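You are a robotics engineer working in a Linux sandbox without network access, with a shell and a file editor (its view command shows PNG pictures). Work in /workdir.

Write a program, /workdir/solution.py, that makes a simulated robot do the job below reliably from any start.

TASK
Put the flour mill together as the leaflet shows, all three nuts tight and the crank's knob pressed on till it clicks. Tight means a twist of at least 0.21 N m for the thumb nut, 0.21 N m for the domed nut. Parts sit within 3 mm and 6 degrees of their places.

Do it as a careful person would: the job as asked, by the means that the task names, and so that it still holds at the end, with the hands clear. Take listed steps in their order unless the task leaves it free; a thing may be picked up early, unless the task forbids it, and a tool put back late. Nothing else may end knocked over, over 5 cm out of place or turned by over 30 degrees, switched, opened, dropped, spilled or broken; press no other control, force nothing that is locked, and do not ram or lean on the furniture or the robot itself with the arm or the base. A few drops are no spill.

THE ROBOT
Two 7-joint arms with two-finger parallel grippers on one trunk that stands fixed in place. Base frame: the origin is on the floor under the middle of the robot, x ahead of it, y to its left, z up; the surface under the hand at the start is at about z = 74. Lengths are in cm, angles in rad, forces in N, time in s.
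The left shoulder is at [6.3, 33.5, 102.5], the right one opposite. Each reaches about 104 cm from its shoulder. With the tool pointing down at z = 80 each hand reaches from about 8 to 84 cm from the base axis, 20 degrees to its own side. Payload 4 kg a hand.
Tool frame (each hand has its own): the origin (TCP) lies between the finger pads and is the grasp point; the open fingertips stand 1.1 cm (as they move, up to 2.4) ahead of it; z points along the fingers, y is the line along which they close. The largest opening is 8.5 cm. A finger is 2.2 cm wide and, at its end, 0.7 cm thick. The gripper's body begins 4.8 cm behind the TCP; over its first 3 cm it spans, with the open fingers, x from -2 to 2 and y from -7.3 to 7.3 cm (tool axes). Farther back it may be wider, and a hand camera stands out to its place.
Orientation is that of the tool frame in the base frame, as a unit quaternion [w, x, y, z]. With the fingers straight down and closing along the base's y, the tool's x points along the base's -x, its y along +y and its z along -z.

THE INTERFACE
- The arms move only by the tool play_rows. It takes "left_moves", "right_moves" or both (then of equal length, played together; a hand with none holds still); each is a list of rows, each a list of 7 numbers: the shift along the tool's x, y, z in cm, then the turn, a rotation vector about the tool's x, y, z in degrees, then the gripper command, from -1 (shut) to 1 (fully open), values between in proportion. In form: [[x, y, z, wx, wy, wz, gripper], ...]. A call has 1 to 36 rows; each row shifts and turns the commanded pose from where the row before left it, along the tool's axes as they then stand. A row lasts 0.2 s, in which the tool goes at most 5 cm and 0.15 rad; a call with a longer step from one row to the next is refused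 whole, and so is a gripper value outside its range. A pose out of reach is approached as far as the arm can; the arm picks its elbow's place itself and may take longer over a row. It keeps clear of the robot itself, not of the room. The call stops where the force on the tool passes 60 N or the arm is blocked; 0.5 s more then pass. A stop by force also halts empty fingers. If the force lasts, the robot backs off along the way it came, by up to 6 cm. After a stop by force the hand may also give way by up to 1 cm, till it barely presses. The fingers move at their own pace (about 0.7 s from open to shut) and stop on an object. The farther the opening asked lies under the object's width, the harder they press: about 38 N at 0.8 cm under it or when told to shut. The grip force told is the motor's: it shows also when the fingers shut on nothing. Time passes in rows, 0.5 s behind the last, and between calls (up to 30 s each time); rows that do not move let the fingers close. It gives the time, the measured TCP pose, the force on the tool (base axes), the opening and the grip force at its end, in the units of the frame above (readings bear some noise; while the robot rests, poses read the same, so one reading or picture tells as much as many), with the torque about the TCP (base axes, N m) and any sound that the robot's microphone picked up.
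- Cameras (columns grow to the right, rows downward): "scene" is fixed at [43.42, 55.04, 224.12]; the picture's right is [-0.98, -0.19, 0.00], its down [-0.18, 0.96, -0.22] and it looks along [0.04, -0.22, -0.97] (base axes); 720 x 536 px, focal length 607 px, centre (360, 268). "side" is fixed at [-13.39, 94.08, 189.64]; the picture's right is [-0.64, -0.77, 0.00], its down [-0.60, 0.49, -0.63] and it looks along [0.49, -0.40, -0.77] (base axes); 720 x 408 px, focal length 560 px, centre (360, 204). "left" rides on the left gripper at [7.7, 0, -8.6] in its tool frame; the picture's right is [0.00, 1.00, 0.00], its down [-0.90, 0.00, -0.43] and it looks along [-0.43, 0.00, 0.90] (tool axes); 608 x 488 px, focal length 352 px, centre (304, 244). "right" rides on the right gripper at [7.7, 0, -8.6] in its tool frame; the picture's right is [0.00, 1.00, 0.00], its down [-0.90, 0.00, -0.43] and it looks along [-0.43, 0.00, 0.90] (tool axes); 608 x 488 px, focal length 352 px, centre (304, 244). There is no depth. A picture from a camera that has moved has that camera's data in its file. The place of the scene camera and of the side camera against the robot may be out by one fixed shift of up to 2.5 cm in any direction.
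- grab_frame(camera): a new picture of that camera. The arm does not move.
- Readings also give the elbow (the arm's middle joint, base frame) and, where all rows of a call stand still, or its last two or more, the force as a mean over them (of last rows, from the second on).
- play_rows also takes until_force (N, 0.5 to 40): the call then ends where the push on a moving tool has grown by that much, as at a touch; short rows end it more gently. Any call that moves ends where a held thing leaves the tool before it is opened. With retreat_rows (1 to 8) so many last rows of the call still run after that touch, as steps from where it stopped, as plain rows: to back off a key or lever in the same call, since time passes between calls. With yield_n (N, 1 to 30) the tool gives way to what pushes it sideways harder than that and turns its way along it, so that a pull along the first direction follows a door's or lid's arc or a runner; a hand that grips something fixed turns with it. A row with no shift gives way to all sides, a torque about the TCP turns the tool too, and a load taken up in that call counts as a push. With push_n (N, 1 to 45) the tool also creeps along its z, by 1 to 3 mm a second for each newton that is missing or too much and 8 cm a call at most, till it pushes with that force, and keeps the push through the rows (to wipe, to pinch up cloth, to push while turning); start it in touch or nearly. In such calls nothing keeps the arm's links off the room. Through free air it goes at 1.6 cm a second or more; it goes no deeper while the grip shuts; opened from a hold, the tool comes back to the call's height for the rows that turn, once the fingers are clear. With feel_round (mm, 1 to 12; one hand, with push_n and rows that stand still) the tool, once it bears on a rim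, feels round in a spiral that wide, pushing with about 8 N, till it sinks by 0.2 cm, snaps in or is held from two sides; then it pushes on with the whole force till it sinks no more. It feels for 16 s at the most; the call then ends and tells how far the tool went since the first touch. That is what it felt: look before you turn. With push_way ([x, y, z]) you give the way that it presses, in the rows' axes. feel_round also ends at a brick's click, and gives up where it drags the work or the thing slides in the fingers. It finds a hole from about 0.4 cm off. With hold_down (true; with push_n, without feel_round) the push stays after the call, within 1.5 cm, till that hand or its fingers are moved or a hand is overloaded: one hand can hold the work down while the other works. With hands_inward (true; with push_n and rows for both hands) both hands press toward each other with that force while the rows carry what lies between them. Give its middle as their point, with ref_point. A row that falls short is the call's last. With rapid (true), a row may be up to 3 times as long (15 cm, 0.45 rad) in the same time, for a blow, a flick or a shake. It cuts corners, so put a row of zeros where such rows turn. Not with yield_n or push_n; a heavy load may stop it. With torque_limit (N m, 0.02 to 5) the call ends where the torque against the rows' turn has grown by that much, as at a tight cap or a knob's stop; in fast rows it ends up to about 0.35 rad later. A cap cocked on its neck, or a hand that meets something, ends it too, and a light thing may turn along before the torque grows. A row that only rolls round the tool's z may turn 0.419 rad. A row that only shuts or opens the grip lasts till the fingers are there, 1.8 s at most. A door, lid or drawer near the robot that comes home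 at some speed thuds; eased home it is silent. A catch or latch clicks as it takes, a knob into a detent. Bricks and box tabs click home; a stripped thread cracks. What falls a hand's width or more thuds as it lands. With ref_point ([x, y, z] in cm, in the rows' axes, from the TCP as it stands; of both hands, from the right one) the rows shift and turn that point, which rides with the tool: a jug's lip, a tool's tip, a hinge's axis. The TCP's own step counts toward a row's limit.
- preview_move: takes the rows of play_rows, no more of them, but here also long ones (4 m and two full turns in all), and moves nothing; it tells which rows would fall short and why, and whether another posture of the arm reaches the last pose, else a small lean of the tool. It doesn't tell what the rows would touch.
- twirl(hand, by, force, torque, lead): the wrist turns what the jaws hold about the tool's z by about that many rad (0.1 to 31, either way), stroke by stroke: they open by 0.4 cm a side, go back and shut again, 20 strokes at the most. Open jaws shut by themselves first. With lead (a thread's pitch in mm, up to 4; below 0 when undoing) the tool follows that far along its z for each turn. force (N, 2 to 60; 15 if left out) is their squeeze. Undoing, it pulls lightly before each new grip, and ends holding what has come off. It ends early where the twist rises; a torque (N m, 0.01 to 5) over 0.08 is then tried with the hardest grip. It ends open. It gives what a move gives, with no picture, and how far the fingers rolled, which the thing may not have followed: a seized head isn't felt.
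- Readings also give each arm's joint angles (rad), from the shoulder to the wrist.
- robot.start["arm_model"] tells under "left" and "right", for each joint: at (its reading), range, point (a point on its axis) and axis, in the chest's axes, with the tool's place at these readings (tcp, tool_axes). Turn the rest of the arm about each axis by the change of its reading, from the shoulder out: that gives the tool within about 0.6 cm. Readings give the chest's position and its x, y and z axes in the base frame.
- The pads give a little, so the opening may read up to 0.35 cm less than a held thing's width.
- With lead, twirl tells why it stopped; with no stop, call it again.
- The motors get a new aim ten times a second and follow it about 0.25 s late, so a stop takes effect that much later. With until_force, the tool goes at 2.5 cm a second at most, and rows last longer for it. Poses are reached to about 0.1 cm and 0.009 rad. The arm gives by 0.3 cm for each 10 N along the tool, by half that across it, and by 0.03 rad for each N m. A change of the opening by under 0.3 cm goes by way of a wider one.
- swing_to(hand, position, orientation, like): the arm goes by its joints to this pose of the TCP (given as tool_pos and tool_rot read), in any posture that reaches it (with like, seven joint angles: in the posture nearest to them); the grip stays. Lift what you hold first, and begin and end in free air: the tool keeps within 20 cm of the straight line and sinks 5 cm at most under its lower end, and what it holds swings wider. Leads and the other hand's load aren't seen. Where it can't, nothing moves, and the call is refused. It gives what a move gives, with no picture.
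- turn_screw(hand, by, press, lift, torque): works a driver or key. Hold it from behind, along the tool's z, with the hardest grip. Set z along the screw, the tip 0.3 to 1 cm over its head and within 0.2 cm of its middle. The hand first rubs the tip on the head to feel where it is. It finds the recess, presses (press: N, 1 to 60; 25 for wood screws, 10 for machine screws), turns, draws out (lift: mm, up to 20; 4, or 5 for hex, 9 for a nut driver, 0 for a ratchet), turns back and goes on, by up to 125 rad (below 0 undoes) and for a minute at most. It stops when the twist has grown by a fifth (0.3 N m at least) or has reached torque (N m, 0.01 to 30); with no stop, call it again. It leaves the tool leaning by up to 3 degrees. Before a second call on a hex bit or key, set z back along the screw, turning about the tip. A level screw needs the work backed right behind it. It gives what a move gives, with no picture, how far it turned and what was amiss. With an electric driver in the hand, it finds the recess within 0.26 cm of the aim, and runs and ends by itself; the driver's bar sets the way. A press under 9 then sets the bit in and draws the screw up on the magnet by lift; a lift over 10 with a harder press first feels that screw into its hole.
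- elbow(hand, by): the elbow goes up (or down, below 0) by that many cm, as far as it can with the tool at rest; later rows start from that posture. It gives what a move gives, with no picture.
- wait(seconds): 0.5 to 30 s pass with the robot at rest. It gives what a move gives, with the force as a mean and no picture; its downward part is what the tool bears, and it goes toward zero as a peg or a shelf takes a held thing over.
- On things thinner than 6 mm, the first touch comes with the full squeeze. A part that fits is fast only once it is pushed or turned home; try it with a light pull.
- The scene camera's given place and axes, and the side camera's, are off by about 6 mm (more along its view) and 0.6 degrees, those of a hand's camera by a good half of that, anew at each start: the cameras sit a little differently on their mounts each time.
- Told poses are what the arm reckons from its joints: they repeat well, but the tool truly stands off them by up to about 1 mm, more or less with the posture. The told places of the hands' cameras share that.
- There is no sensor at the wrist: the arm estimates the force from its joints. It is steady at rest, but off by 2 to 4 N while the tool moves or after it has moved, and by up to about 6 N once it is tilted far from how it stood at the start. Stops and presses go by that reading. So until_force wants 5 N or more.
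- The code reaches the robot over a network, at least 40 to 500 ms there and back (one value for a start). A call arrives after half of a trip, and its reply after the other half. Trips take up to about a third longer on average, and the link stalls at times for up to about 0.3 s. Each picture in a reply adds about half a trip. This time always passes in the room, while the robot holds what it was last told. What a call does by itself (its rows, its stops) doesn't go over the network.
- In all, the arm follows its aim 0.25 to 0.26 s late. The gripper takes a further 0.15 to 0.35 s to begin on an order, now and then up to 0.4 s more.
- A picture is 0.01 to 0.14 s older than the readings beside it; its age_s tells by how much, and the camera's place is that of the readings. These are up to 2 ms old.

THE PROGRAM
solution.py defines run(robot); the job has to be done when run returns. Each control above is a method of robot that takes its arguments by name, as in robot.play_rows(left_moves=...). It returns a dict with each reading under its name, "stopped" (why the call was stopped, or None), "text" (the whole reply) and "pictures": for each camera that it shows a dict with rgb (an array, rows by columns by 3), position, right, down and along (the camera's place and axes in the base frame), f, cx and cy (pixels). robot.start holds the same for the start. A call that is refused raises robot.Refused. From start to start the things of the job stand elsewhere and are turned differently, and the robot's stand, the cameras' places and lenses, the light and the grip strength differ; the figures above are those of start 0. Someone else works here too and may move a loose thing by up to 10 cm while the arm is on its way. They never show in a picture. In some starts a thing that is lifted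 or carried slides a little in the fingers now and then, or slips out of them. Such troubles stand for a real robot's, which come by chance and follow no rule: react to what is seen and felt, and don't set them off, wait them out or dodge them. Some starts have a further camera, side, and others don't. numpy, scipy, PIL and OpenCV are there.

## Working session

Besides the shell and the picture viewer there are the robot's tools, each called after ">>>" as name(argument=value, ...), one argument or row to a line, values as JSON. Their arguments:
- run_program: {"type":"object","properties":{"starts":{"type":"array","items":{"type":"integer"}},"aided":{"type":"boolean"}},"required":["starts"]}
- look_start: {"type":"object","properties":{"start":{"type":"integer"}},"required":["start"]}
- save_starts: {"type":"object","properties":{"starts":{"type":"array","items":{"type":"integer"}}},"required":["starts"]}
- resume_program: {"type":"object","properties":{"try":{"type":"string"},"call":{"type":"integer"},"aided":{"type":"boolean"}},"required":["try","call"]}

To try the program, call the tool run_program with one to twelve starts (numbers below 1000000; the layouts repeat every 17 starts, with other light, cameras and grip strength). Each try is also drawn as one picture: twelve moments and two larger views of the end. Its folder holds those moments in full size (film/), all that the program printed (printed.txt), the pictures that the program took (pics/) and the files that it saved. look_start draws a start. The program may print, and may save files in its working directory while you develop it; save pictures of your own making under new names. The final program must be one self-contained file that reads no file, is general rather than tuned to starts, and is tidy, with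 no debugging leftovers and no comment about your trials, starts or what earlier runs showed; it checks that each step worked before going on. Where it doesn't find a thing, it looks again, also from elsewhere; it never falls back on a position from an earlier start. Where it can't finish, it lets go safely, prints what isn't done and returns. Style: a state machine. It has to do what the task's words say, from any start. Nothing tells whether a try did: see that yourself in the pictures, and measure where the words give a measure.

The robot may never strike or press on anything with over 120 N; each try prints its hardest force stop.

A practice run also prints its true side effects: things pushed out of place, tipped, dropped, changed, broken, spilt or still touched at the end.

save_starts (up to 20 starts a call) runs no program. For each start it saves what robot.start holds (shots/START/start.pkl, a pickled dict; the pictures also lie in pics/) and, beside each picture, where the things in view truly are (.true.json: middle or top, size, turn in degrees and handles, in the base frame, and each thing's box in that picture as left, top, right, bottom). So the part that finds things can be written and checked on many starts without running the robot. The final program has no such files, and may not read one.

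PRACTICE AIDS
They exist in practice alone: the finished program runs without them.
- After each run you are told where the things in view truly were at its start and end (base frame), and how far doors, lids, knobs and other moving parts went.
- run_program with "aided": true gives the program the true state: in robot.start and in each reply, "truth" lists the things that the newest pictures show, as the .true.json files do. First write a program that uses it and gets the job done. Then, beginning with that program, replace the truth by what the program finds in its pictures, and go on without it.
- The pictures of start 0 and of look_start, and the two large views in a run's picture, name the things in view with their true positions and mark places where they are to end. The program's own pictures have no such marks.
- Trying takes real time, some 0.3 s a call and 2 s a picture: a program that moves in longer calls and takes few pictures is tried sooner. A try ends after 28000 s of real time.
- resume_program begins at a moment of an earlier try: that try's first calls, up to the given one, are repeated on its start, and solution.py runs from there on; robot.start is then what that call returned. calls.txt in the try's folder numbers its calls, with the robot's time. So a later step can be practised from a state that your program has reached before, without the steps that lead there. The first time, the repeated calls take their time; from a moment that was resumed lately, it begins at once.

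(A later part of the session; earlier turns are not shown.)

```bash
cd /workdir; cat src/50_hand.py; cat exp/dbg.py; cat tools/build.sh
```

```text
# ---------------------------------------------------------------- the hands

WIDEST = 8.5
ARM_RADIUS = 5.0
CAMERA_MOUNT = shift(7.7, 0, -8.6) @ turn('y', -25.51) @ turn('z', 90)
TRUNK = [box(-15, 16, -52, 52, 0, 76), post(4, 74, 230, -9)]


def finger_joints(opening):
    """The (y, z) of a finger's linkage: inner pivot, inner hinge, outer hinge, outer bend."""
    hinge = np.array([opening / 2 + 0.78, tip_reach(opening) - 4.45])
    swing = np.arcsin(3.76 / 5.715) - np.arcsin((opening / 2 - 0.49) / 5.715) - 0.12
    bend = np.array([3.06, -8.3]) + 3.17 * np.array([np.cos(swing), np.sin(swing)])
    return np.array([1.27, -7.7]), hinge, hinge + [1.75, -0.65], bend


def hand_balls(opening):
    """Balls that fill the hand, as rows of x, y, z and radius in the tool frame; the pads come first."""
    half, tip = opening / 2, tip_reach(opening)
    pivot, hinge, outer, bend = finger_joints(opening)
    side = [(x, half + 0.35, tip - back, 0.35) for x in (-0.75, 0, 0.75) for back in (0.38, 1.1, 1.9, 2.7, 3.4)]
    side += [(0, half + 0.75, tip - back, 0.7) for back in (1.9, 2.8, 3.7)]
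    side += [(x, *spot, 0.65) for x in (-1.35, 0, 1.35) for spot in np.linspace(hinge, pivot, 5)[:4]]
    side += [(x, *spot, 0.8) for x in (-0.6, 0.6) for spot in np.linspace(outer, bend, 4)]
    side += [(x, 0.9, -5.8, 1.0) for x in (-1, 1)]
    side += [(0, 2, -8, 2), (-4.3, 0.9, -9.5, 1.5), (6.3, 3.2, -14.7, 2.1)]
    balls = [(x, sign * y, z, radius) for x, y, z, radius in side for sign in (1, -1)]
    balls += [(2.6, 0, -9.8, 1.4), (5.5, 0, -11.2, 1.1), (8.2, 0, -10.0, 1.9), (6.3, 0, -14.7, 2.1)]
    return np.array(balls + [(0, 0, z, 4.3) for z in (-12, -16, -21, -26, -31)])


def hand_solids(opening):
    """Boxes round what the hand's own camera sees of it, in the tool frame."""
    half, tip = opening / 2, tip_reach(opening)
    pivot, hinge, outer, _ = finger_joints(opening)
    solids = [box(-2, 2, -1.7, 1.7, -8, -4.75)]
    for sign in (1, -1):
        solids += [box(-1.2, 1.2, sign * (half - 0.08), sign * (half + 0.85), tip - 3.85, tip + 0.08),
                   box(-0.8, 0.8, sign * half, sign * (half + 1.5), tip - 4.5, tip - 0.6)]
        for a, b, width in ((pivot, hinge, 2.0), (outer, hinge, 1.4)):
            lean = np.degrees(np.arctan2(sign * (a[0] - b[0]), b[1] - a[1]))
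            pose = shift(0, sign * (a[0] + b[0]) / 2, (a[1] + b[1]) / 2) @ turn('x', lean)
            solids.append(Solid(pose, [width, 0.7, np.linalg.norm(b - a) / 2 + 0.65]))
    return solids


def quaternion(pose):
    return np.roll(Rotation.from_matrix(pose[:3, :3]).as_quat(), 1).tolist()


class Link:
    """The line to the robot; keeps the newest readings and the sounds that were heard."""

    def __init__(self, robot):
        self.robot, self.readings, self.sounds = robot, robot.start, ''

    def call(self, control, **arguments):
        try:
            reply = getattr(self.robot, control)(**arguments)
        except self.robot.Refused as refusal:
            raise Setback(f'{control} was refused: {refusal}') from refusal
        if 'time_s' in reply:
            self.readings = reply
            self.sounds += str(reply.get('heard') or '')
        return reply


class Hand:
    """One arm with its gripper and camera.

    Its poses are reckoned from the camera's told place, so that they agree with what the camera measures.
    """

    def __init__(self, link, name):
        self.link, self.name = link, name
        self.chain = Chain(link.robot.start['arm_model'][name], np.array(link.readings['chest position']))
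        x, y, _ = self.chain.shoulder
        self.body = [post(7.5, 74, 112, x, -y), post(5.5, 74, 96, x, y), *TRUNK]
        self.correction = np.eye(4)
        self.offset = np.zeros(3)
        self.lens = View(link.robot.start['pictures'][name])
        self.opening = WIDEST
        self.load = np.zeros((0, 4))
        self.lag = np.eye(4)

    def read(self, what):
        return np.array(self.link.readings[f'{self.name}_{what}'], float)

    @property
    def pose(self):
        pose = shift(*(self.read('tool_pos') + self.offset))
        pose[:3, :3] = Rotation.from_quat(np.roll(self.read('tool_rot'), -1)).as_matrix()
        return pose

    @property
    def aimed(self):
        """The pose that the arm was last told to take; a touch or the joints' steps keep the tool off it."""
        return self.pose @ self.lag

    @aimed.setter
    def aimed(self, pose):
        miss = distance(pose, self.pose)
        self.lag = inverse(self.pose) @ blend(pose, self.pose, 0.2 if miss < 0.15 else float(miss > 1.5))

    @property
    def width(self):
        return float(self.read('gripper_width'))

    def look(self):
        view = View(self.link.call('grab_frame', camera=self.name)['pictures'][self.name], self.correction)
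        view.tool = view.told @ inverse(CAMERA_MOUNT)
        view.blockers = [solid.at(view.tool) for solid in hand_solids(self.width)]
        self.offset = self.offset + view.tool[:3, 3] - self.pose[:3, 3]
        return view

    def prospect(self, tool):
        """Stands for the view from a tool pose, to tell what would show in it."""
        view = copy.copy(self.lens)
        view.pose = tool @ CAMERA_MOUNT @ self.correction
        view.blockers = [solid.at(tool) for solid in hand_solids(self.width)]
        return view

    def solids(self):
        """The arm and hand as obstacles for the other arm."""
        _, points, tool = (value[0] for value in self.chain.links(self.read('joint angles')[None]))
        solids = [box(-5.5, 10, -4.6, 4.6, -17, -8).at(tool), box(-2, 2, -7.3, 7.3, -9, -2.5).at(tool)]
        solids += [solid.at(tool) for solid in hand_solids(self.width)]
        for a, b in ((1, 3), (3, 5), (5, 6)):
            along = points[b] - points[a]
            pose = placed(twist(unit(np.cross(UP, along)) * np.radians(angle(UP, along))), points[a])
            solids.append(post(ARM_RADIUS, -4, np.linalg.norm(along) + 4).at(pose))
        return solids

    def follow(self, poses, **options):
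        """Plays one row for each pose; tells whether it was stopped."""
        for first in range(0, len(poses), 36):
            chunk = [self.aimed, *poses[first:first + 36]]
            rows = [[*(inverse(a) @ b)[:3, 3].round(4).tolist(), *np.degrees(rotation_between(a, b)).round(4).tolist(),
                     2 * self.opening / WIDEST - 1] for a, b in zip(chunk, chunk[1:])]
            stopped = self.link.call('play_rows', **{f'{self.name}_moves': rows}, **options)['stopped']
            if stopped:
                passed = [blend(a, b, share) for a, b in zip(chunk, chunk[1:]) for share in np.linspace(0, 1, 9)]
                self.aimed = min(passed, key=lambda pose: distance(pose, self.pose))
                return True
            self.aimed = chunk[-1]
        return False

    def slide(self, target, step=2.0, **options):
        """Moves in a straight line, in touch with something or not; tells whether it was stopped."""
        start = self.aimed
        turning = np.linalg.norm(rotation_between(start, target))
        count = 1 + int(max(distance(start, target) / step, turning / min(0.12, 0.2 * step)))
        shares = np.arange(1, count + 1) / count
        if step > 1:
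            shares = np.r_[shares[:-1], 1 - 0.3 / count, 1]
        return self.follow([blend(start, target, share) for share in shares], **options)

    def move(self, target, step=2.0):
        """Moves in a straight line through free air."""
        for _ in range(3):
            stopped = self.slide(target, step)
            if stopped or distance(self.pose, target) < 0.2:
                break
            self.aimed = self.pose
        if stopped or distance(self.pose, target) > 1:
            raise Setback(f'the {self.name} hand was held up')

    def push(self, way, force, rows=3):
        """Presses along a direction of the base frame for so many rows."""
        self.follow([self.aimed] * rows, push_n=force, push_way=(way @ self.pose[:3, :3]).tolist())
        self.aimed = self.pose

    def grip(self, opening):
        self.opening = float(np.clip(opening, 0, WIDEST))
        self.follow([self.aimed])

    def twirl(self, turns, torque, pitch):
        """Screws what stands between the fingers on by so many turns, and ends open; tells why it stopped early."""
        reply = self.link.call('twirl', hand=self.name, by=2 * np.pi * turns, torque=torque, lead=10 * pitch)
        self.opening, self.aimed = self.width, self.pose
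        return reply['stopped']

    def gaps(self, postures, solids):
        """For each posture, the room round the arm, the hand and its load."""
        arm, tool = self.chain.balls(postures)
        balls = np.vstack([hand_balls(max(self.width, self.opening)), self.load])
        centres = moved(tool, balls[:, :3])
        upper_arm = np.concatenate([arm[:, :4], np.tile(self.chain.shoulder, (len(arm), 1, 1))], 1)
        own = np.linalg.norm(centres[:, :, None] - upper_arm[:, None], axis=3).min(2) - balls[:, 3] - ARM_RADIUS
        return np.min([clearance(solids, arm, ARM_RADIUS), own.min(1) - 1,
                       clearance(solids + self.body, centres, balls[:, 3])], 0)

    def reach(self, paths, solids, margin=0.25):
        """For paths of tool poses, [path, step], the cost of the best posture and that posture."""
        count, steps = paths.shape[:2]
        postures = self.chain.postures(paths.reshape(-1, 4, 4)).reshape(count, steps, -1, 7)
        cost = self.chain.strain(postures, 0.08 + margin / 4).max(1)
        cost[np.abs(np.diff(postures, axis=1)).max((1, 3), initial=0) > 1.3] = np.inf
        cost += (0.5 if len(self.load) else 0.25) * np.abs(postures[:, 0] - self.read('joint angles')).max(-1)
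        costs, best = np.full(count, np.inf), np.zeros((count, 7))
        for choice in np.argsort(cost, 1).T[:12]:
            todo = np.flatnonzero(np.isinf(costs) & np.isfinite(cost[np.arange(count), choice]))
            if len(todo):
                arm = self.chain.balls(postures[todo, :, choice[todo]].reshape(-1, 7))[0][:, :11]
                room = clearance(solids + self.body[:1], arm.reshape(len(todo), -1, 3), ARM_RADIUS)
                todo = todo[room > 2 + 4 * margin]
                costs[todo], best[todo] = cost[todo, choice[todo]], postures[todo, 0, choice[todo]]
        return costs, best

    def route(self, goal, solids):
        """Postures to swing through, without touching anything and if possible without tipping the load."""
        start = self.read('joint angles')
        tight = np.minimum(self.gaps(np.array([start, goal]), solids) - 0.1, 0.3)
        verticals = self.chain.links(np.array([start, goal]))[2][:, 2, :3]

        def is_clear(a, b, widening, tipping):
            postures = np.linspace(a, b, 3 + int(np.abs(b - a).max() / 0.03))
            tilts = np.arccos(np.clip(self.chain.links(postures)[2][:, 2, :3] @ verticals.T, -1, 1))
            if len(self.load) and np.degrees(tilts.sum(1).max()) > angle(*verticals) + 2 * tipping:
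                return False
            away = np.linalg.norm(postures[:, None] - [start, goal], axis=2)
            return np.all(self.gaps(postures, solids) > np.minimum((tight + widening * away).min(1), 2.5))

        def raised(posture, height):
            pose = self.chain.links(posture[None])[2][0]
            above = shift(z=height - pose[2, 3]) @ pose
            choices = self.chain.postures(above[None])[0]
            costs = np.linalg.norm(choices - posture, axis=1) + 0.05 * self.chain.strain(choices)
            if height < pose[2, 3] + 1 or np.isinf(costs.min()):
                return posture
            return self.chain.polished(choices[costs.argmin()], above)

        routes, climb, descent, random = [[]], [start], [goal], np.random.default_rng(0)
        for height in (90, 97, 104, 111, 118):
            climb, descent = climb + [raised(climb[-1], height)], [raised(descent[0], height)] + descent
            routes += [[descent[0]], [climb[-1]], [climb[-1], descent[0]], climb + descent]
        for spread, level in itertools.product(np.linspace(0.05, 0.45, 12), (0, 2, 3, 4, 5)):
            middle = (climb[level] + descent[-1 - level]) / 2 + random.normal(0, spread, 7)
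            middle = np.clip(middle, self.chain.low + 0.2, self.chain.high - 0.2)
            routes.append([*climb[:level + 1], middle, *descent[-1 - level:]])
        for limits, route in itertools.product(((5, 25), (1, 35), (0.2, 180)), routes):
            stops = [start, *route, goal]
            swings = [(a, b) for a, b in zip(stops, stops[1:]) if np.abs(b - a).max() > 0.002]
            if all(is_clear(a, b, *limits) for a, b in swings):
                return [stop for a, b in swings for stop in self.legs(a, b)]
        raise Setback(f'the {self.name} arm has no clear way')

    def legs(self, start, goal):
        """Splits a swing until the tool keeps near the straight line in each leg."""
        way = self.chain.links(np.linspace(start, goal, 9))[2][:, :3, 3]
        if np.linalg.norm(way - np.linspace(way[0], way[-1], 9), axis=1).max() < 4.5:
            return [goal]
        return self.legs(start, (start + goal) / 2) + self.legs((start + goal) / 2, goal)

    def swing(self, posture, pose):
        """Goes by the joints to a pose or, if that is refused, by rows; tells whether the arm took the posture."""
        try:
            stopped = self.link.call('swing_to', hand=self.name, position=(pose[:3, 3] - self.offset).tolist(),
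                                     orientation=quaternion(pose), like=posture.tolist())['stopped']
            self.aimed = pose
        except Setback:
            poses = [self.aimed]
            for each in self.chain.links(np.linspace(self.read('joint angles'), posture, 300))[2]:
                if distance(poses[-1], each) > 2 or np.linalg.norm(rotation_between(poses[-1], each)) > 0.08:
                    poses.append(each)
            stopped = self.follow([*poses[1:], pose, pose])
        if stopped or distance(self.pose, pose) > 1:
            raise Setback(f'the {self.name} arm was held up')
        return np.abs(self.read('joint angles') - posture).max() < 0.3

    def travel(self, target, solids, posture=None, opening=None):
        """Swings the arm to a tool pose, round the solids, and sets the fingers to an opening."""
        if opening is not None and opening < self.opening:
            self.grip(opening)
        if posture is None:
            (cost,), (posture,) = self.reach(target[None, None], solids)
            if np.isinf(cost):
                raise Setback(f'the {self.name} arm does not reach')
        for _ in range(4):
            stops = self.route(self.chain.polished(posture, target), solids)
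            if all(self.swing(stop, self.chain.links(stop[None])[2][0]) for stop in stops[:-1]):
                break
        else:
            raise Setback(f'the {self.name} arm does not take the way it should')
        if stops:
            self.swing(stops[-1], target)
        if opening is not None and opening > self.opening:
            self.grip(opening)


# ======== debug wrapper
import pickle, time, traceback, sys
np.set_printoptions(suppress=True,precision=2,linewidth=200)
_D=dict(n=0,job=None,calls=0,state='')
_log=open('log.txt','w'); _full=open('full.txt','w'); _fits=open('fits.pkl','wb')
def log(*a): print(*a,file=_log,flush=True)
def _m(p):
    j=_D['job']; return moved(inverse(j.mill),p) if j and j.mill is not None else np.array(p)
def _name(shape): return next((k for k,v in globals().items() if v is shape or getattr(v,'shape',None) is shape),'?')
_call=Link.call
def _c(self,control,**a):
    _D['calls']+=1
    t0=time.time(); r=_call(self,control,**a); _D['w'+control]=_D.get('w'+control,0)+time.time()-t0
    if control=='grab_frame': _D['truth']=r.get('truth'); return r
    print('#',_D['calls'],control,r['text'],file=_full,flush=True)
    h=a.get('hand') or ('left' if 'left_moves' in a else 'right'); hand=getattr(_D['job'],h)
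    o={k:v for k,v in a.items() if k not in('left_moves','right_moves','position','orientation','like','hand','push_way')}
    rows=a.get(h+'_moves'); known=('left','right','chest','time_s','stopped','text','pictures','truth')
    log(f"  #{_D['calls']} {r['time_s']:.0f}s {h[0]} {control[:5]}{len(rows) if rows else ''}",o or '',_m(hand.pose[:3,3]),'F',np.round(hand.read('ft_force')).astype(int),'w',hand.width,
        ('part %s'%_m((hand.pose@_D['job'].held)[:3,3])) if _D['job'].held is not None else '','TOUCH' if 'as much as was asked' in (r['stopped'] or '') else r['stopped'] or '',{k:v for k,v in r.items() if not k.startswith(known)} or '')
    return r
Link.call=_c
_look=Hand.look
def _l(self):
    v=_look(self); _D['n']+=1; v.n=_D['n']; j=_D['job']; t=_D.get('truth'); t=t.get('things') if isinstance(t,dict) else t
    pickle.dump(dict(png=cv2.imencode('.png',v.rgb)[1],told=v.told,pose=v.pose,focal=v.focal,middle=v.middle,tag=self.name[0]+_D['state'],width=self.width,mill=j.mill,truth=t,held=j.held),open(f"v{v.n:03d}.pkl",'wb'))
    log(f"  look v{v.n} call {_D['calls']}",*[f"TRUE {_m(x['centre'])} yaw {x['yaw']} tilt {x['tilt']} z {x['foot_top_z']}" for x in t or [] if j.part and j.part.kind.name in x['name']])
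    return v
Hand.look=_l
_fit=fit
def fit(views,shape,pose,spreads,solids=(),*a,**k):
    p,s=_fit(views,shape,pose,spreads,solids,*a,**k); who=sys._getframe(1).f_code.co_name
    if who=='refit': who=sys._getframe(2).f_code.co_name
    if who not in('sightings','tried','fit_held'):
        log(f"    fit {who} {_name(shape)} sup {s:.2f} c {_m(moved(p,shape.centre))} d {moved(p,shape.centre)-moved(pose,shape.centre)} rot {np.degrees(rotation_between(pose,p)).round(1)} yaw {heading(p):.1f} tilt {angle(p[:3,2],UP):.1f}")
        pickle.dump((views[-1].n,_D['state'],who,_name(shape),pose,p,s),_fits); _fits.flush()
    return p,s
_fh=fit_held
def fit_held(view,kind,pose,*a):
    p,s=_fh(view,kind,pose,*a); shape=kind.shape
    log(f"    fit inspect_load {_name(shape)} sup {s:.2f} c {_m(moved(p,shape.centre))} d {moved(p,shape.centre)-moved(pose,shape.centre)} rot {np.degrees(rotation_between(pose,p)).round(1)} yaw {heading(p):.1f} tilt {angle(p[:3,2],UP):.1f}")
    pickle.dump((view.n,_D['state'],'inspect_load',_name(shape),pose,p,s),_fits); _fits.flush()
    return p,s
_lk=likeness
def likeness(*a):
    s=_lk(*a)
    if sys._getframe(1).f_code.co_name!='sightings': log(f'    likeness {s:.2f}')
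    return s
_sg=Finder.sightings
def _s2(self,parts,taken):
    R=_sg(self,parts,taken); k=parts[0].kind
    if _D['state']!='survey' and _D['job'].part in parts or k is DOMED_NUT: log('    seen',k.name,*[f'{sc:.2f} {_m(moved(q,k.shape.centre)).round(1)} t{angle(q[:3,2],UP):.0f} |' for sc,q in sorted(R,key=lambda x:-x[0])[:3]])
    return R
Finder.sightings=_s2
_wg=Job.wiggle
def _w(self,c,r): log(f'    wiggle at {c:.2f} reach {r:.2f}'); return _wg(self,c,r)
Job.wiggle=_w
def _wrap(name):
    f=getattr(Job,name)
    def g(self):
        _D['job']=self; _D['state']=name
        log(f"{name.upper()} {self.part.kind.name if self.part else ''} cpu {time.process_time():.0f}",{k:round(v) for k,v in _D.items() if k[0]=='w'} if name in('choose','finish') else '')
        try: r=f(self)
        except Setback as e: log('!! SETBACK',name,self.part.kind.name if self.part else '',e); raise
        except Exception: log('!! '+traceback.format_exc()); raise
        if name=='approach' and self.move: m=self.move; log(f"    move {m.hand.name} cost {m.cost:.1f} fam {m.option.grasp.family[1:]} w {m.option.grasp.width} spin {m.option.grasp.spin} open {m.option.opening:.1f} ->",None if m.target is None else (_m(m.target[:3,3]),round(heading(m.target)),round(angle(m.target[:3,2],UP))))
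        if name=='carry': log('    lead_in',self.lead_in)
        if name in('survey','search'):
            for p in self.parts:
                if not p.fitted and (name=='survey' or p is self.part or p.pose is None): log('    found',p.kind.name,None if p.pose is None else (_m(p.centre),round(angle(p.pose[:3,2],UP))))
        if name in('survey','search','check','set_down'):
            pickle.dump(dict(mill=self.mill,tray=self.tray,corr=[h.correction for h in self.hands],poses=[p.pose for p in self.parts],fitted=[p.fitted for p in self.parts],read={k:v for k,v in self.link.readings.items() if k!='pictures'},arm=self.link.robot.start['arm_model']),open(f"s{_D['calls']:04d}.pkl",'wb'))
        return r
    setattr(Job,name,g)
for _s in State:
    if _s is not State.END: _wrap(_s.name.lower())
#!/bin/bash
cd /workdir; cat src/*.py exp/dbg.py $1 > solution.py; python -c "import ast;ast.parse(open('solution.py').read())"; date
```

```bash
cd /workdir; cat exp/drop.py; cat tools/lg.sh; cat tools/vw.py; tools/lg.sh 13 18 "DROP hopper" 60 | cut -c1-220
```

```text
# ======== practice harness: let each part fall once, then see whether it is found and righted
import traceback
_R=dict(rng=None,todo=None,cur=None,dropped=False,lost=0)
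def _choose(self):
    if _R['todo'] is None:
        _R['rng']=np.random.default_rng(int(abs(self.link.robot.start['left_tool_pos'][0])*1000+abs(self.mill[1,3])*1000))
        _R['todo']=list(_R['rng'].permutation([0,1,2,3,4,5,6,7,8,9,11,12,13,14,15,15,16,17]))
    if _R['cur'] is None or self.setbacks>5:
        if _R['cur'] is not None: log('RESULT GAVEUP',_R['cur'].kind.name)
        if not _R['todo'] or self.link.readings['time_s']>2100: _R['end']=True; return State.FINISH
        _R.update(cur=self.parts[_R['todo'].pop()],dropped=False,lost=0); self.setbacks=self.effort=0; log('CASE',_R['cur'].kind.name)
    self.part=_R['cur']
    return State.SEARCH if self.part.pose is None else State.APPROACH
Job.choose=_choose
Bench.loose=property(lambda self:([_R['cur']] if _R['cur'] else [])+[p for p in self.parts if p is not _R['cur']])
_pick=Job.pick
def _pk(self):
    if _R['dropped'] and self.part is _R['cur'] and self.move.target is None:
        log('RESULT READY',self.part.kind.name,'setbacks',self.setbacks,_m(self.part.centre),round(angle(self.part.pose[:3,2],UP)),'v',_D['n']); _R['cur']=None; self.draw_back()
        return State.CHOOSE
    return _pick(self)
Job.pick=_pk
def _carry(self):
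    rng,hand=_R['rng'],self.hand; _D['state']='carry'
    for _ in range(12):
        here=moved(inverse(self.mill),hand.pose[:3,3]); u=rng.uniform(0,.7)
        p=moved(self.mill,[here[0]*(1-u),here[1]*(1-u),here[2]+rng.uniform(1,14)])
        T=placed(turn('z',rng.uniform(-40,40))@hand.pose@turn(rng.choice(['x','y']),rng.choice([0,0,-45,45,70])),p)
        b=np.vstack([hand_balls(hand.width),hand.load])
        if clearance(self.obstacles(hand),moved(T,b[:,:3]),b[:,3])<2: continue
        try: hand.travel(T,self.obstacles(hand)); break
        except Setback:
            if not self.holds(): break
    _R['dropped']=True; log('DROP',self.part.kind.name,_m(self.carried[:3,3]),round(angle(self.carried[:3,2],UP))); hand.grip(min(hand.width+2,8.5))
    raise Setback('let fall on purpose')
Job.carry=_carry
_search=Job.search
def _se(self):
    try: return _search(self)
    except Setback:
        self.setbacks+=9; raise
Job.search=_se
_finish=Job.finish
def _fi(self):
    if _R.get('end') or _R['cur'] is None: return _finish(self)
    self.setbacks=6; self.effort=0
    if self.held is not None: self.let_go()
    return State.CHOOSE
Job.finish=_fi
print=lambda *a,**k: __import__('builtins').print(*a,**k) if 'file' in k else None
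#!/bin/bash
# lg.sh RUN START PATTERN AFTER [nth]  : log excerpt
awk -v p="$3" -v a="$4" -v k="${5:-1}" '$0~p{c++; if(c==k){n=a+1}} n>0{print; n--}' /workdir/runs/$(printf %03d $1)_start$2/log.txt | sed -E "s/\{'until_force': ([0-9]+)(.0)?\}/u\1/; s/ +/ /g; s/\[ /[/g; s/ \]/]/g; s/play_/p/; s/-0\. /0 /g; s/0\. /0 /g; s/inspect_load/load/" | cut -c1-${W:-170}
from off import *
r=glob.glob(f'runs/{int(sys.argv[1]):03d}_start{sys.argv[2]}')[0]; ims=[]
F=[]; f=open(r+'/fits.pkl','rb')
try:
    while 1: F.append(pickle.load(f))
except EOFError: pass
for a in sys.argv[3:]:
    n=int(re.match(r'\d+',a)[0]); v=lv(f'{r}/v{n:03d}.pkl'); it={x[3]+x[2]:(getattr(globals()[x[3]],'shape',globals()[x[3]]),x[5],()) for x in sorted(F,key=lambda x:x[6]) if x[0]==n}
    it=list(it.values())
    if 'm' in a: it.append((MILL,v.d['mill'],()))
    ims.append(label(overlay(v,it,500,box=None if 'z' in a else (304,244,304),dots='n' not in a),f"{n} {v.d['tag']}"))
show(ims,min(3,len(ims)))
DROP hopper [-7.51 9.35 88.97] 0
 #513 955s l p1 [-7.71 13.64 96.98] F [-1 -1 1] w 2.28 part [-7.51 9.36 88.97] 
RECOVER hopper cpu 174 
 #514 957s l p1 [-7.75 13.62 96.96] F [-1 -1 0] w 3.19 
SEARCH hopper cpu 174 
 #515 960s l swing [-9.37 -1.16 93.8] F [-1 -1 0] w 3.19 
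 #516 961s l p1 [-9.36 -1.16 93.76] F [-1 -2 1] w 8.47 
 look v116 call 517 TRUE [-9.51 12.95 78.8] yaw -91.0 tilt 70 z [72.4, 85.2]
 #518 962s l swing [-9.36 -1.16 97.07] F [-2 -1 -1] w 8.47 
 #519 965s l swing [-10.98 11.75 97.01] F [-1 -2 1] w 8.47 
 #520 966s l swing [-10.97 11.72 94.18] F [-1 -2 2] w 8.47 
 look v117 call 521 TRUE [-9.51 12.95 78.8] yaw -91.0 tilt 70 z [72.4, 85.2]
 #522 968s l swing [-4.68 8.1 95.95] F [-2 -1 1] w 8.47 
 look v118 call 523 TRUE [-9.51 12.95 78.8] yaw -91.0 tilt 70 z [72.4, 85.2]
 #524 969s l swing [-2.66 14.61 94.92] F [-1 -1 1] w 8.47 
 look v119 call 525 TRUE [-9.51 12.95 78.8] yaw -91.0 tilt 70 z [72.4, 85.2]
 seen hopper 0.65 [-9.5 13. 78.8] t70 | 0.26 [7.2 28.1 79.] t23 | 0.17 [-0.7 22.8 78.7] t0 |
 found hopper (array([-9.46, 12.98, 78.8]), 70)
APPROACH hopper cpu 177 
 #526 975s l p1 [-2.74 14.69 94.89] F [-1 -1 0] w 2.53 
 #527 977s l swing [-8.75 15.12 92.28] F [-1 -1 0] w 2.53 
 #528 979s l swing [-8.58 18.98 97.] F [-1 -1 1] w 2.53 
 #529 981s l swing [-8.61 19.01 86.85] F [-1 -1 3] w 2.53 
 look v120 call 530 TRUE [-9.51 12.95 78.8] yaw -91.0 tilt 70 z [72.4, 85.2]
 fit measure HOPPER sup 0.79 c [-9.48 13. 78.82] d [-0.02 0.02 0.02] rot [0 0.3 -0.] yaw 127.5 tilt 70.3
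 fit measure HOPPER sup 0.79 c [-9.48 13. 78.82] d [-0.02 0.02 0.02] rot [0 0.3 -0.] yaw 127.5 tilt 70.3
 likeness 0.79
 move left cost 6.4 fam (0, 180, 25, 1.15) w 0.35 spin 180 open 2.6 -> (array([-15. , 18. , 75.2]), 0, 0)
PICK hopper cpu 178 
 #531 982s l p2 [-8.56 19.07 85.94] F [-1 -1 3] w 2.53 
 #532 984s l p11 u8 [-8.51 19.09 84.42] F [-1 0 3] w 2.53 TOUCH 
!! SETBACK pick hopper the fingers met something
RECOVER hopper cpu 179 
 #533 985s l p1 [-8.61 19.05 84.29] F [-1 -1 3] w 3.4 
 #534 986s l p5 u12 [-8.64 19.04 86.79] F [0 -1 2] w 3.4 
SEARCH hopper cpu 179 
 #535 988s l swing [-8.77 19.07 97.05] F [-1 -2 1] w 3.4 
 #536 990s l swing [-14.08 7.73 91.52] F [-1 1 2] w 3.4 
 #537 993s l swing [-12.96 5.37 94.16] F [-2 -2 1] w 3.4 
 #538 995s l p1 [-12.95 5.38 94.19] F [-1 -2 1] w 8.51 
 look v121 call 539 TRUE [-9.41 13.05 78.8] yaw -97.0 tilt 70 z [72.4, 85.2]
 #540 996s l swing [-11.31 12.49 93.77] F [-1 -3 2] w 8.51 
 look v122 call 541 TRUE [-9.41 13.05 78.8] yaw -97.0 tilt 70 z [72.4, 85.2]
 #542 998s l swing [-4.47 1.57 104.05] F [-2 -3 -1] w 8.51 
 #543 1000s l swing [-4.5 1.6 93.72] F [-1 -1 2] w 8.51 
 look v123 call 544 TRUE [-9.41 13.05 78.8] yaw -97.0 tilt 70 z [72.4, 85.2]
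 #545 1001s l swing [-4.57 1.66 104.02] F [-1 -2 -1] w 8.51 
 #546 1004s l swing [-2.92 15.36 94.15] F [-1 -2 1] w 8.51 
 look v124 call 547 TRUE [-9.41 13.05 78.8] yaw -97.0 tilt 70 z [72.4, 85.2]
 seen hopper 0.65 [-9.4 13.1 78.8] t70 | 0.16 [0 22.3 78.7] t0 | 0.14 [7.3 27.6 79.] t22 |
 found hopper (array([-9.38, 13.09, 78.8]), 70)
APPROACH hopper cpu 182 
 #548 1009s l p1 [-2.89 15.31 94.17] F [-1 -2 1] w 2.53 
 #549 1012s l swing [-15.66 13.69 90.34] F [-1 -1 2] w 2.53 
 #550 1015s l swing [-15.39 14.4 97.01] F [-1 -1 2] w 2.53 
 #551 1016s l swing [-15.39 14.45 86.65] F [-1 -1 2] w 2.53 
 look v125 call 552 TRUE [-9.41 13.05 78.8] yaw -97.0 tilt 70 z [72.4, 85.2]
 fit measure HOPPER sup 0.82 c [-9.43 13.06 78.8] d [-0.06 -0.03 0.01] rot [0.3 0.3 -0.1] yaw 121.7 tilt 70.3
 fit measure HOPPER sup 0.81 c [-9.44 13.06 78.81] d [0.04 -0.03 0.01] rot [0.3 0.3 -0.1] yaw 121.7 tilt 70.3
 likeness 0.82
 move left cost 6.4 fam (0, 0, 15, 1.15) w 0.35 spin 0 open 2.6 -> (array([-15. , 18. , 75.2]), 0, 0)
```

```bash
cd /workdir; tools/lg.sh 13 22 "DROP crank" 150 2 | grep -E "look|seen|move|SETBACK|u8|fit" | cut -c1-200 | head -40; echo; tools/lg.sh 13 22 "DROP spindle" 170 | grep -E "look|seen|move|SETBACK|fit|likeness|found" | awk '!/look/||NR%5==0' | cut -c1-200 | head -40
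```

```text
 look v189 call 823 TRUE [-17.72 -13.14 76.1] yaw -19.0 tilt 90 z [74.8, 77.4]
 look v190 call 825 TRUE [-17.72 -13.14 76.1] yaw -19.0 tilt 90 z [74.8, 77.4]
 look v191 call 827 TRUE [-17.72 -13.14 76.1] yaw -19.0 tilt 90 z [74.8, 77.4]
 look v192 call 829 TRUE [-17.72 -13.14 76.1] yaw -19.0 tilt 90 z [74.8, 77.4]
 seen crank 0.53 [-17.8 -13.2 76.1] t89 | 0.47 [-17.9 -13. 75.3] t90 | 0.36 [-17.6 -13.1 76.6] t76 |
 look v193 call 835 TRUE [-17.72 -13.14 76.1] yaw -19.0 tilt 90 z [74.8, 77.4]
 fit measure CRANK sup 0.60 c [-17.89 -13.2 76.13] d [-0.07 -0.01 -0.] rot [0.4 -0.1 -0.5] yaw -20.3 tilt 88.8
 fit measure CRANK sup 0.61 c [-17.89 -13.2 76.13] d [0.02 -0.01 -0.01] rot [0.3 -0.1 -0.6] yaw -20.4 tilt 88.9
 move right cost 29.0 fam (1, 0, 15, 1.15) w 1.2 spin 0 open 2.0 -> (array([-5.58, -27.83, 76.11]), -135, 45)
 #837 1817s r p10 u8 [-18.81 -14.02 81.14] F [-1 -1 0] w 2.02 TOUCH 
!! SETBACK pick crank the fingers met something
 look v194 call 842 TRUE [-17.72 -13.14 76.1] yaw -19.0 tilt 90 z [74.8, 77.4]
 look v195 call 844 TRUE [-17.72 -13.14 76.1] yaw -19.0 tilt 90 z [74.8, 77.4]
 look v196 call 846 TRUE [-17.72 -13.14 76.1] yaw -19.0 tilt 90 z [74.8, 77.4]
 look v197 call 848 TRUE [-17.72 -13.14 76.1] yaw -19.0 tilt 90 z [74.8, 77.4]
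 seen crank 0.41 [-18. -13.2 76.] t91 | 0.31 [-18.7 -15.4 76.1] t89 | 0.31 [-17.9 -13.4 75.3] t91 |
 look v198 call 854 TRUE [-17.72 -13.14 76.1] yaw -19.0 tilt 90 z [74.8, 77.4]
 fit measure CRANK sup 0.64 c [-17.83 -13.22 76.01] d [0.17 -0.03 0.01] rot [-0.1 0 -0.5] yaw -19.8 tilt 91.3
 fit measure CRANK sup 0.66 c [-17.82 -13.22 76.01] d [0.08 -0.03 0.01] rot [-0.1 0 -0.5] yaw -19.9 tilt 91.4
 move left cost 29.6 fam (1, 180, 0, 1.15) w 1.2 spin 0 open 3.4 -> (array([-3.35, -30.76, 76.11]), 180, 45)
 #856 1880s l p10 u8 [-18.39 -14.18 81.55] F [-2 1 -1] w 3.46 TOUCH 
!! SETBACK pick crank the fingers met something
 look v199 call 861 TRUE [-17.72 -13.14 76.1] yaw -19.0 tilt 90 z [74.8, 77.4]
 look v200 call 863 TRUE [-17.72 -13.14 76.1] yaw -19.0 tilt 90 z [74.8, 77.4]
 look v201 call 865 TRUE [-17.72 -13.14 76.1] yaw -19.0 tilt 90 z [74.8, 77.4]
 look v202 call 867 TRUE [-17.72 -13.14 76.1] yaw -19.0 tilt 90 z [74.8, 77.4]
 seen crank 0.53 [-17.9 -13.2 76.2] t89 | 0.39 [-18.6 -15.4 76.2] t91 | 0.34 [-18.6 -15.4 76.2] t91 |
 look v203 call 873 TRUE [-17.72 -13.14 76.1] yaw -19.0 tilt 90 z [74.8, 77.4]
 fit measure CRANK sup 0.58 c [-17.88 -13.21 76.19] d [-0.03 0.01 -0.01] rot [0.6 0.1 -1.4] yaw -20.6 tilt 88.7
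 fit measure CRANK sup 0.60 c [-17.89 -13.21 76.18] d [0.07 0.01 -0.01] rot [0.6 0.1 -1.4] yaw -20.7 tilt 88.7
 move right cost 31.8 fam (1, 0, 15, 1.15) w 1.2 spin 0 open 2.0 -> (array([-5.58, -27.83, 76.11]), -135, 45)
 #875 1944s r p10 u8 [-18.82 -14. 81.14] F [0 0 -2] w 2.05 TOUCH 
!! SETBACK pick crank the fingers met something
 look v204 call 880 TRUE [-17.72 -13.14 76.1] yaw -19.0 tilt 90 z [74.8, 77.4]
 look v205 call 882 TRUE [-17.72 -13.14 76.1] yaw -19.0 tilt 90 z [74.8, 77.4]
 look v206 call 884 TRUE [-17.72 -13.14 76.1] yaw -19.0 tilt 90 z [74.8, 77.4]
 look v207 call 886 TRUE [-17.72 -13.14 76.1] yaw -19.0 tilt 90 z [74.8, 77.4]
 seen crank 0.40 [-18. -13.2 76.] t91 | 0.29 [-18.7 -15.4 76.1] t88 | 0.29 [-18. -13.4 75.3] t91 |
 look v208 call 889 TRUE [-17.72 -13.14 76.1] yaw -19.0 tilt 90 z [74.8, 77.4]
 fit measure CRANK sup 0.47 c [-18.06 -13.24 76.01] d [-0.02 -0.06 0.] rot [-0.9 -0.1 0.] yaw -19.7 tilt 92.3

 fit fit_square SPINDLE sup 0.09 c [2.71 -17.2 84.8] d [0 -0.02 0.] rot [0 0 0.6] yaw 0.5 tilt 0.1
 fit fit_square SPINDLE sup 0.10 c [2.7 -17.15 84.8] d [-0.01 0.02 0.] rot [-0.1 0 2.9] yaw 20.8 tilt 0.1
 fit fit_square SPINDLE sup 0.08 c [2.72 -17.23 84.8] d [0.01 -0.05 -0.] rot [0.2 0.1 0.4] yaw -17.7 tilt 0.2
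 fit fit_square SPINDLE sup 0.11 c [2.73 -17.21 84.8] d [0.02 -0.04 0.] rot [0.1 0 -3.1] yaw 32.9 tilt 0.1
 fit fit_square SPINDLE sup 0.09 c [2.73 -17.21 84.8] d [0.02 -0.04 -0.] rot [0.1 0.1 -0.4] yaw -36.5 tilt 0.1
 seen spindle 0.47 [2.1 -13.1 84.8] t0 | 0.47 [2.1 -13.1 84.8] t0 | 0.38 [2.1 -13.1 84.8] t0 |
 found spindle (array([2.06, -13.09, 84.8]), 0)
 fit measure SPINDLE sup 0.07 c [2.09 -13.09 84.8] d [0.03 0 0.] rot [0 0 0.] yaw 61.7 tilt 0.0
 fit measure SPINDLE sup 0.13 c [1.57 -13.92 84.8] d [0.01 -0.03 -0.] rot [0 0 0.2] yaw 75.7 tilt 0.0
 fit fit_square SPINDLE sup 0.07 c [2.1 -13.06 84.8] d [0 0.03 0.] rot [0 0 0.] yaw 61.7 tilt 0.0
 fit fit_square SPINDLE sup 0.08 c [2.1 -13.03 84.8] d [0.01 0.06 0.] rot [0 0 0.4] yaw 80.1 tilt 0.0
 fit fit_square SPINDLE sup 0.07 c [2.1 -13.02 84.8] d [0 0.08 0.] rot [0 0 0.1] yaw 43.8 tilt 0.0
 fit fit_square SPINDLE sup 0.08 c [2.07 -13.05 84.8] d [-0.02 0.05 0.] rot [0 0 -0.2] yaw 97.5 tilt 0.0
 fit fit_square SPINDLE sup 0.08 c [2.04 -13.03 84.8] d [-0.06 0.06 0.] rot [0 0 -0.1] yaw 25.7 tilt 0.0
 likeness 0.07
!! SETBACK approach spindle it is no longer where it was
 look v50 call 185 TRUE [12.18 -10.69 75.5] yaw -72.0 tilt 96 z [72.9, 78.1]
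 fit fit_square SPINDLE sup 0.09 c [2.67 -17.18 84.8] d [-0.04 -0.01 0.] rot [0 -0.2 -1.3] yaw -1.4 tilt 0.2
 fit fit_square SPINDLE sup 0.09 c [2.69 -17.16 84.8] d [-0.02 0.01 -0.] rot [0 0 3.2] yaw 21.1 tilt 0.0
 fit fit_square SPINDLE sup 0.09 c [2.72 -17.16 84.8] d [0.01 0.02 -0.] rot [-0.1 0 -1.3] yaw -19.4 tilt 0.1
 fit fit_square SPINDLE sup 0.10 c [2.68 -17.2 84.8] d [-0.03 -0.03 0.] rot [-0.1 -0.2 -2.8] yaw 33.1 tilt 0.2
 fit fit_square SPINDLE sup 0.10 c [2.7 -17.16 84.8] d [-0.01 0.02 -0.] rot [0 -0.2 0.3] yaw -35.8 tilt 0.2
 seen spindle 0.33 [-22.4 -30.5 84.6] t15 | 0.33 [-22.4 -30.5 84.6] t15 | 0.28 [12.3 -10.8 76.] t93 |
 look v54 call 195 TRUE [12.18 -10.69 75.5] yaw -72.0 tilt 96 z [72.9, 78.1]
 look v59 call 206 TRUE [12.18 -10.69 75.5] yaw -72.0 tilt 96 z [72.9, 78.1]
 look v64 call 220 TRUE [12.18 -10.69 75.5] yaw -72.0 tilt 96 z [72.9, 78.1]
 look v69 call 230 TRUE [12.18 -10.69 75.5] yaw -72.0 tilt 96 z [72.9, 78.1]
 fit fit_square SPINDLE sup 0.09 c [2.64 -17.11 84.8] d [-0.07 0.07 -0.] rot [-0.3 -0.3 1.] yaw 0.9 tilt 0.4
 fit fit_square SPINDLE sup 0.09 c [2.68 -17.19 84.8] d [-0.03 -0.01 -0.] rot [0 -0.2 -2.] yaw 16.0 tilt 0.2
 fit fit_square SPINDLE sup 0.08 c [2.67 -17.22 84.8] d [-0.04 -0.05 -0.] rot [0.3 -0.3 -1.6] yaw -19.7 tilt 0.4
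 fit fit_square SPINDLE sup 0.08 c [2.65 -17.19 84.8] d [-0.06 -0.01 -0.] rot [-0.1 -0.4 -0.2] yaw 35.7 tilt 0.4
 fit fit_square SPINDLE sup 0.08 c [2.65 -17.2 84.8] d [-0.06 -0.03 -0.] rot [0.3 -0.2 0.4] yaw -35.7 tilt 0.4
 seen spindle 0.29 [12.2 -10.6 75.5] t96 | 0.28 [2.8 46.5 83.6] t0 | 0.27 [2.7 46.5 83.6] t0 |
 seen domed nut 0.36 [-18.6 -5.3 76.] t4 | 0.36 [-18.6 -5.3 76.] t4 | 0.35 [-18.6 -5.3 76.4] t0 |
!! SETBACK search spindle it is nowhere to be seen
 fit measure UPPER_STONE sup 0.80 c [-5.58 41.31 75.95] d [-0.05 0 -0.] rot [0 0 0.] yaw -0.1 tilt 0.0
 fit measure UPPER_STONE sup 0.80 c [-5.58 41.31 75.95] d [-0.05 0 -0.] rot [0 0 0.] yaw -0.1 tilt 0.0
 likeness 0.80
 move left cost 0.5 fam (0, 0, 0, 1.15) w 4.75 spin 15 open 7.0 -> None
 fit load UPPER_STONE sup 0.77 c [-5.58 41.32 81.87] d [0.05 0 0.02] rot [-0.1 0.4 0.] yaw -0.1 tilt 0.4
```

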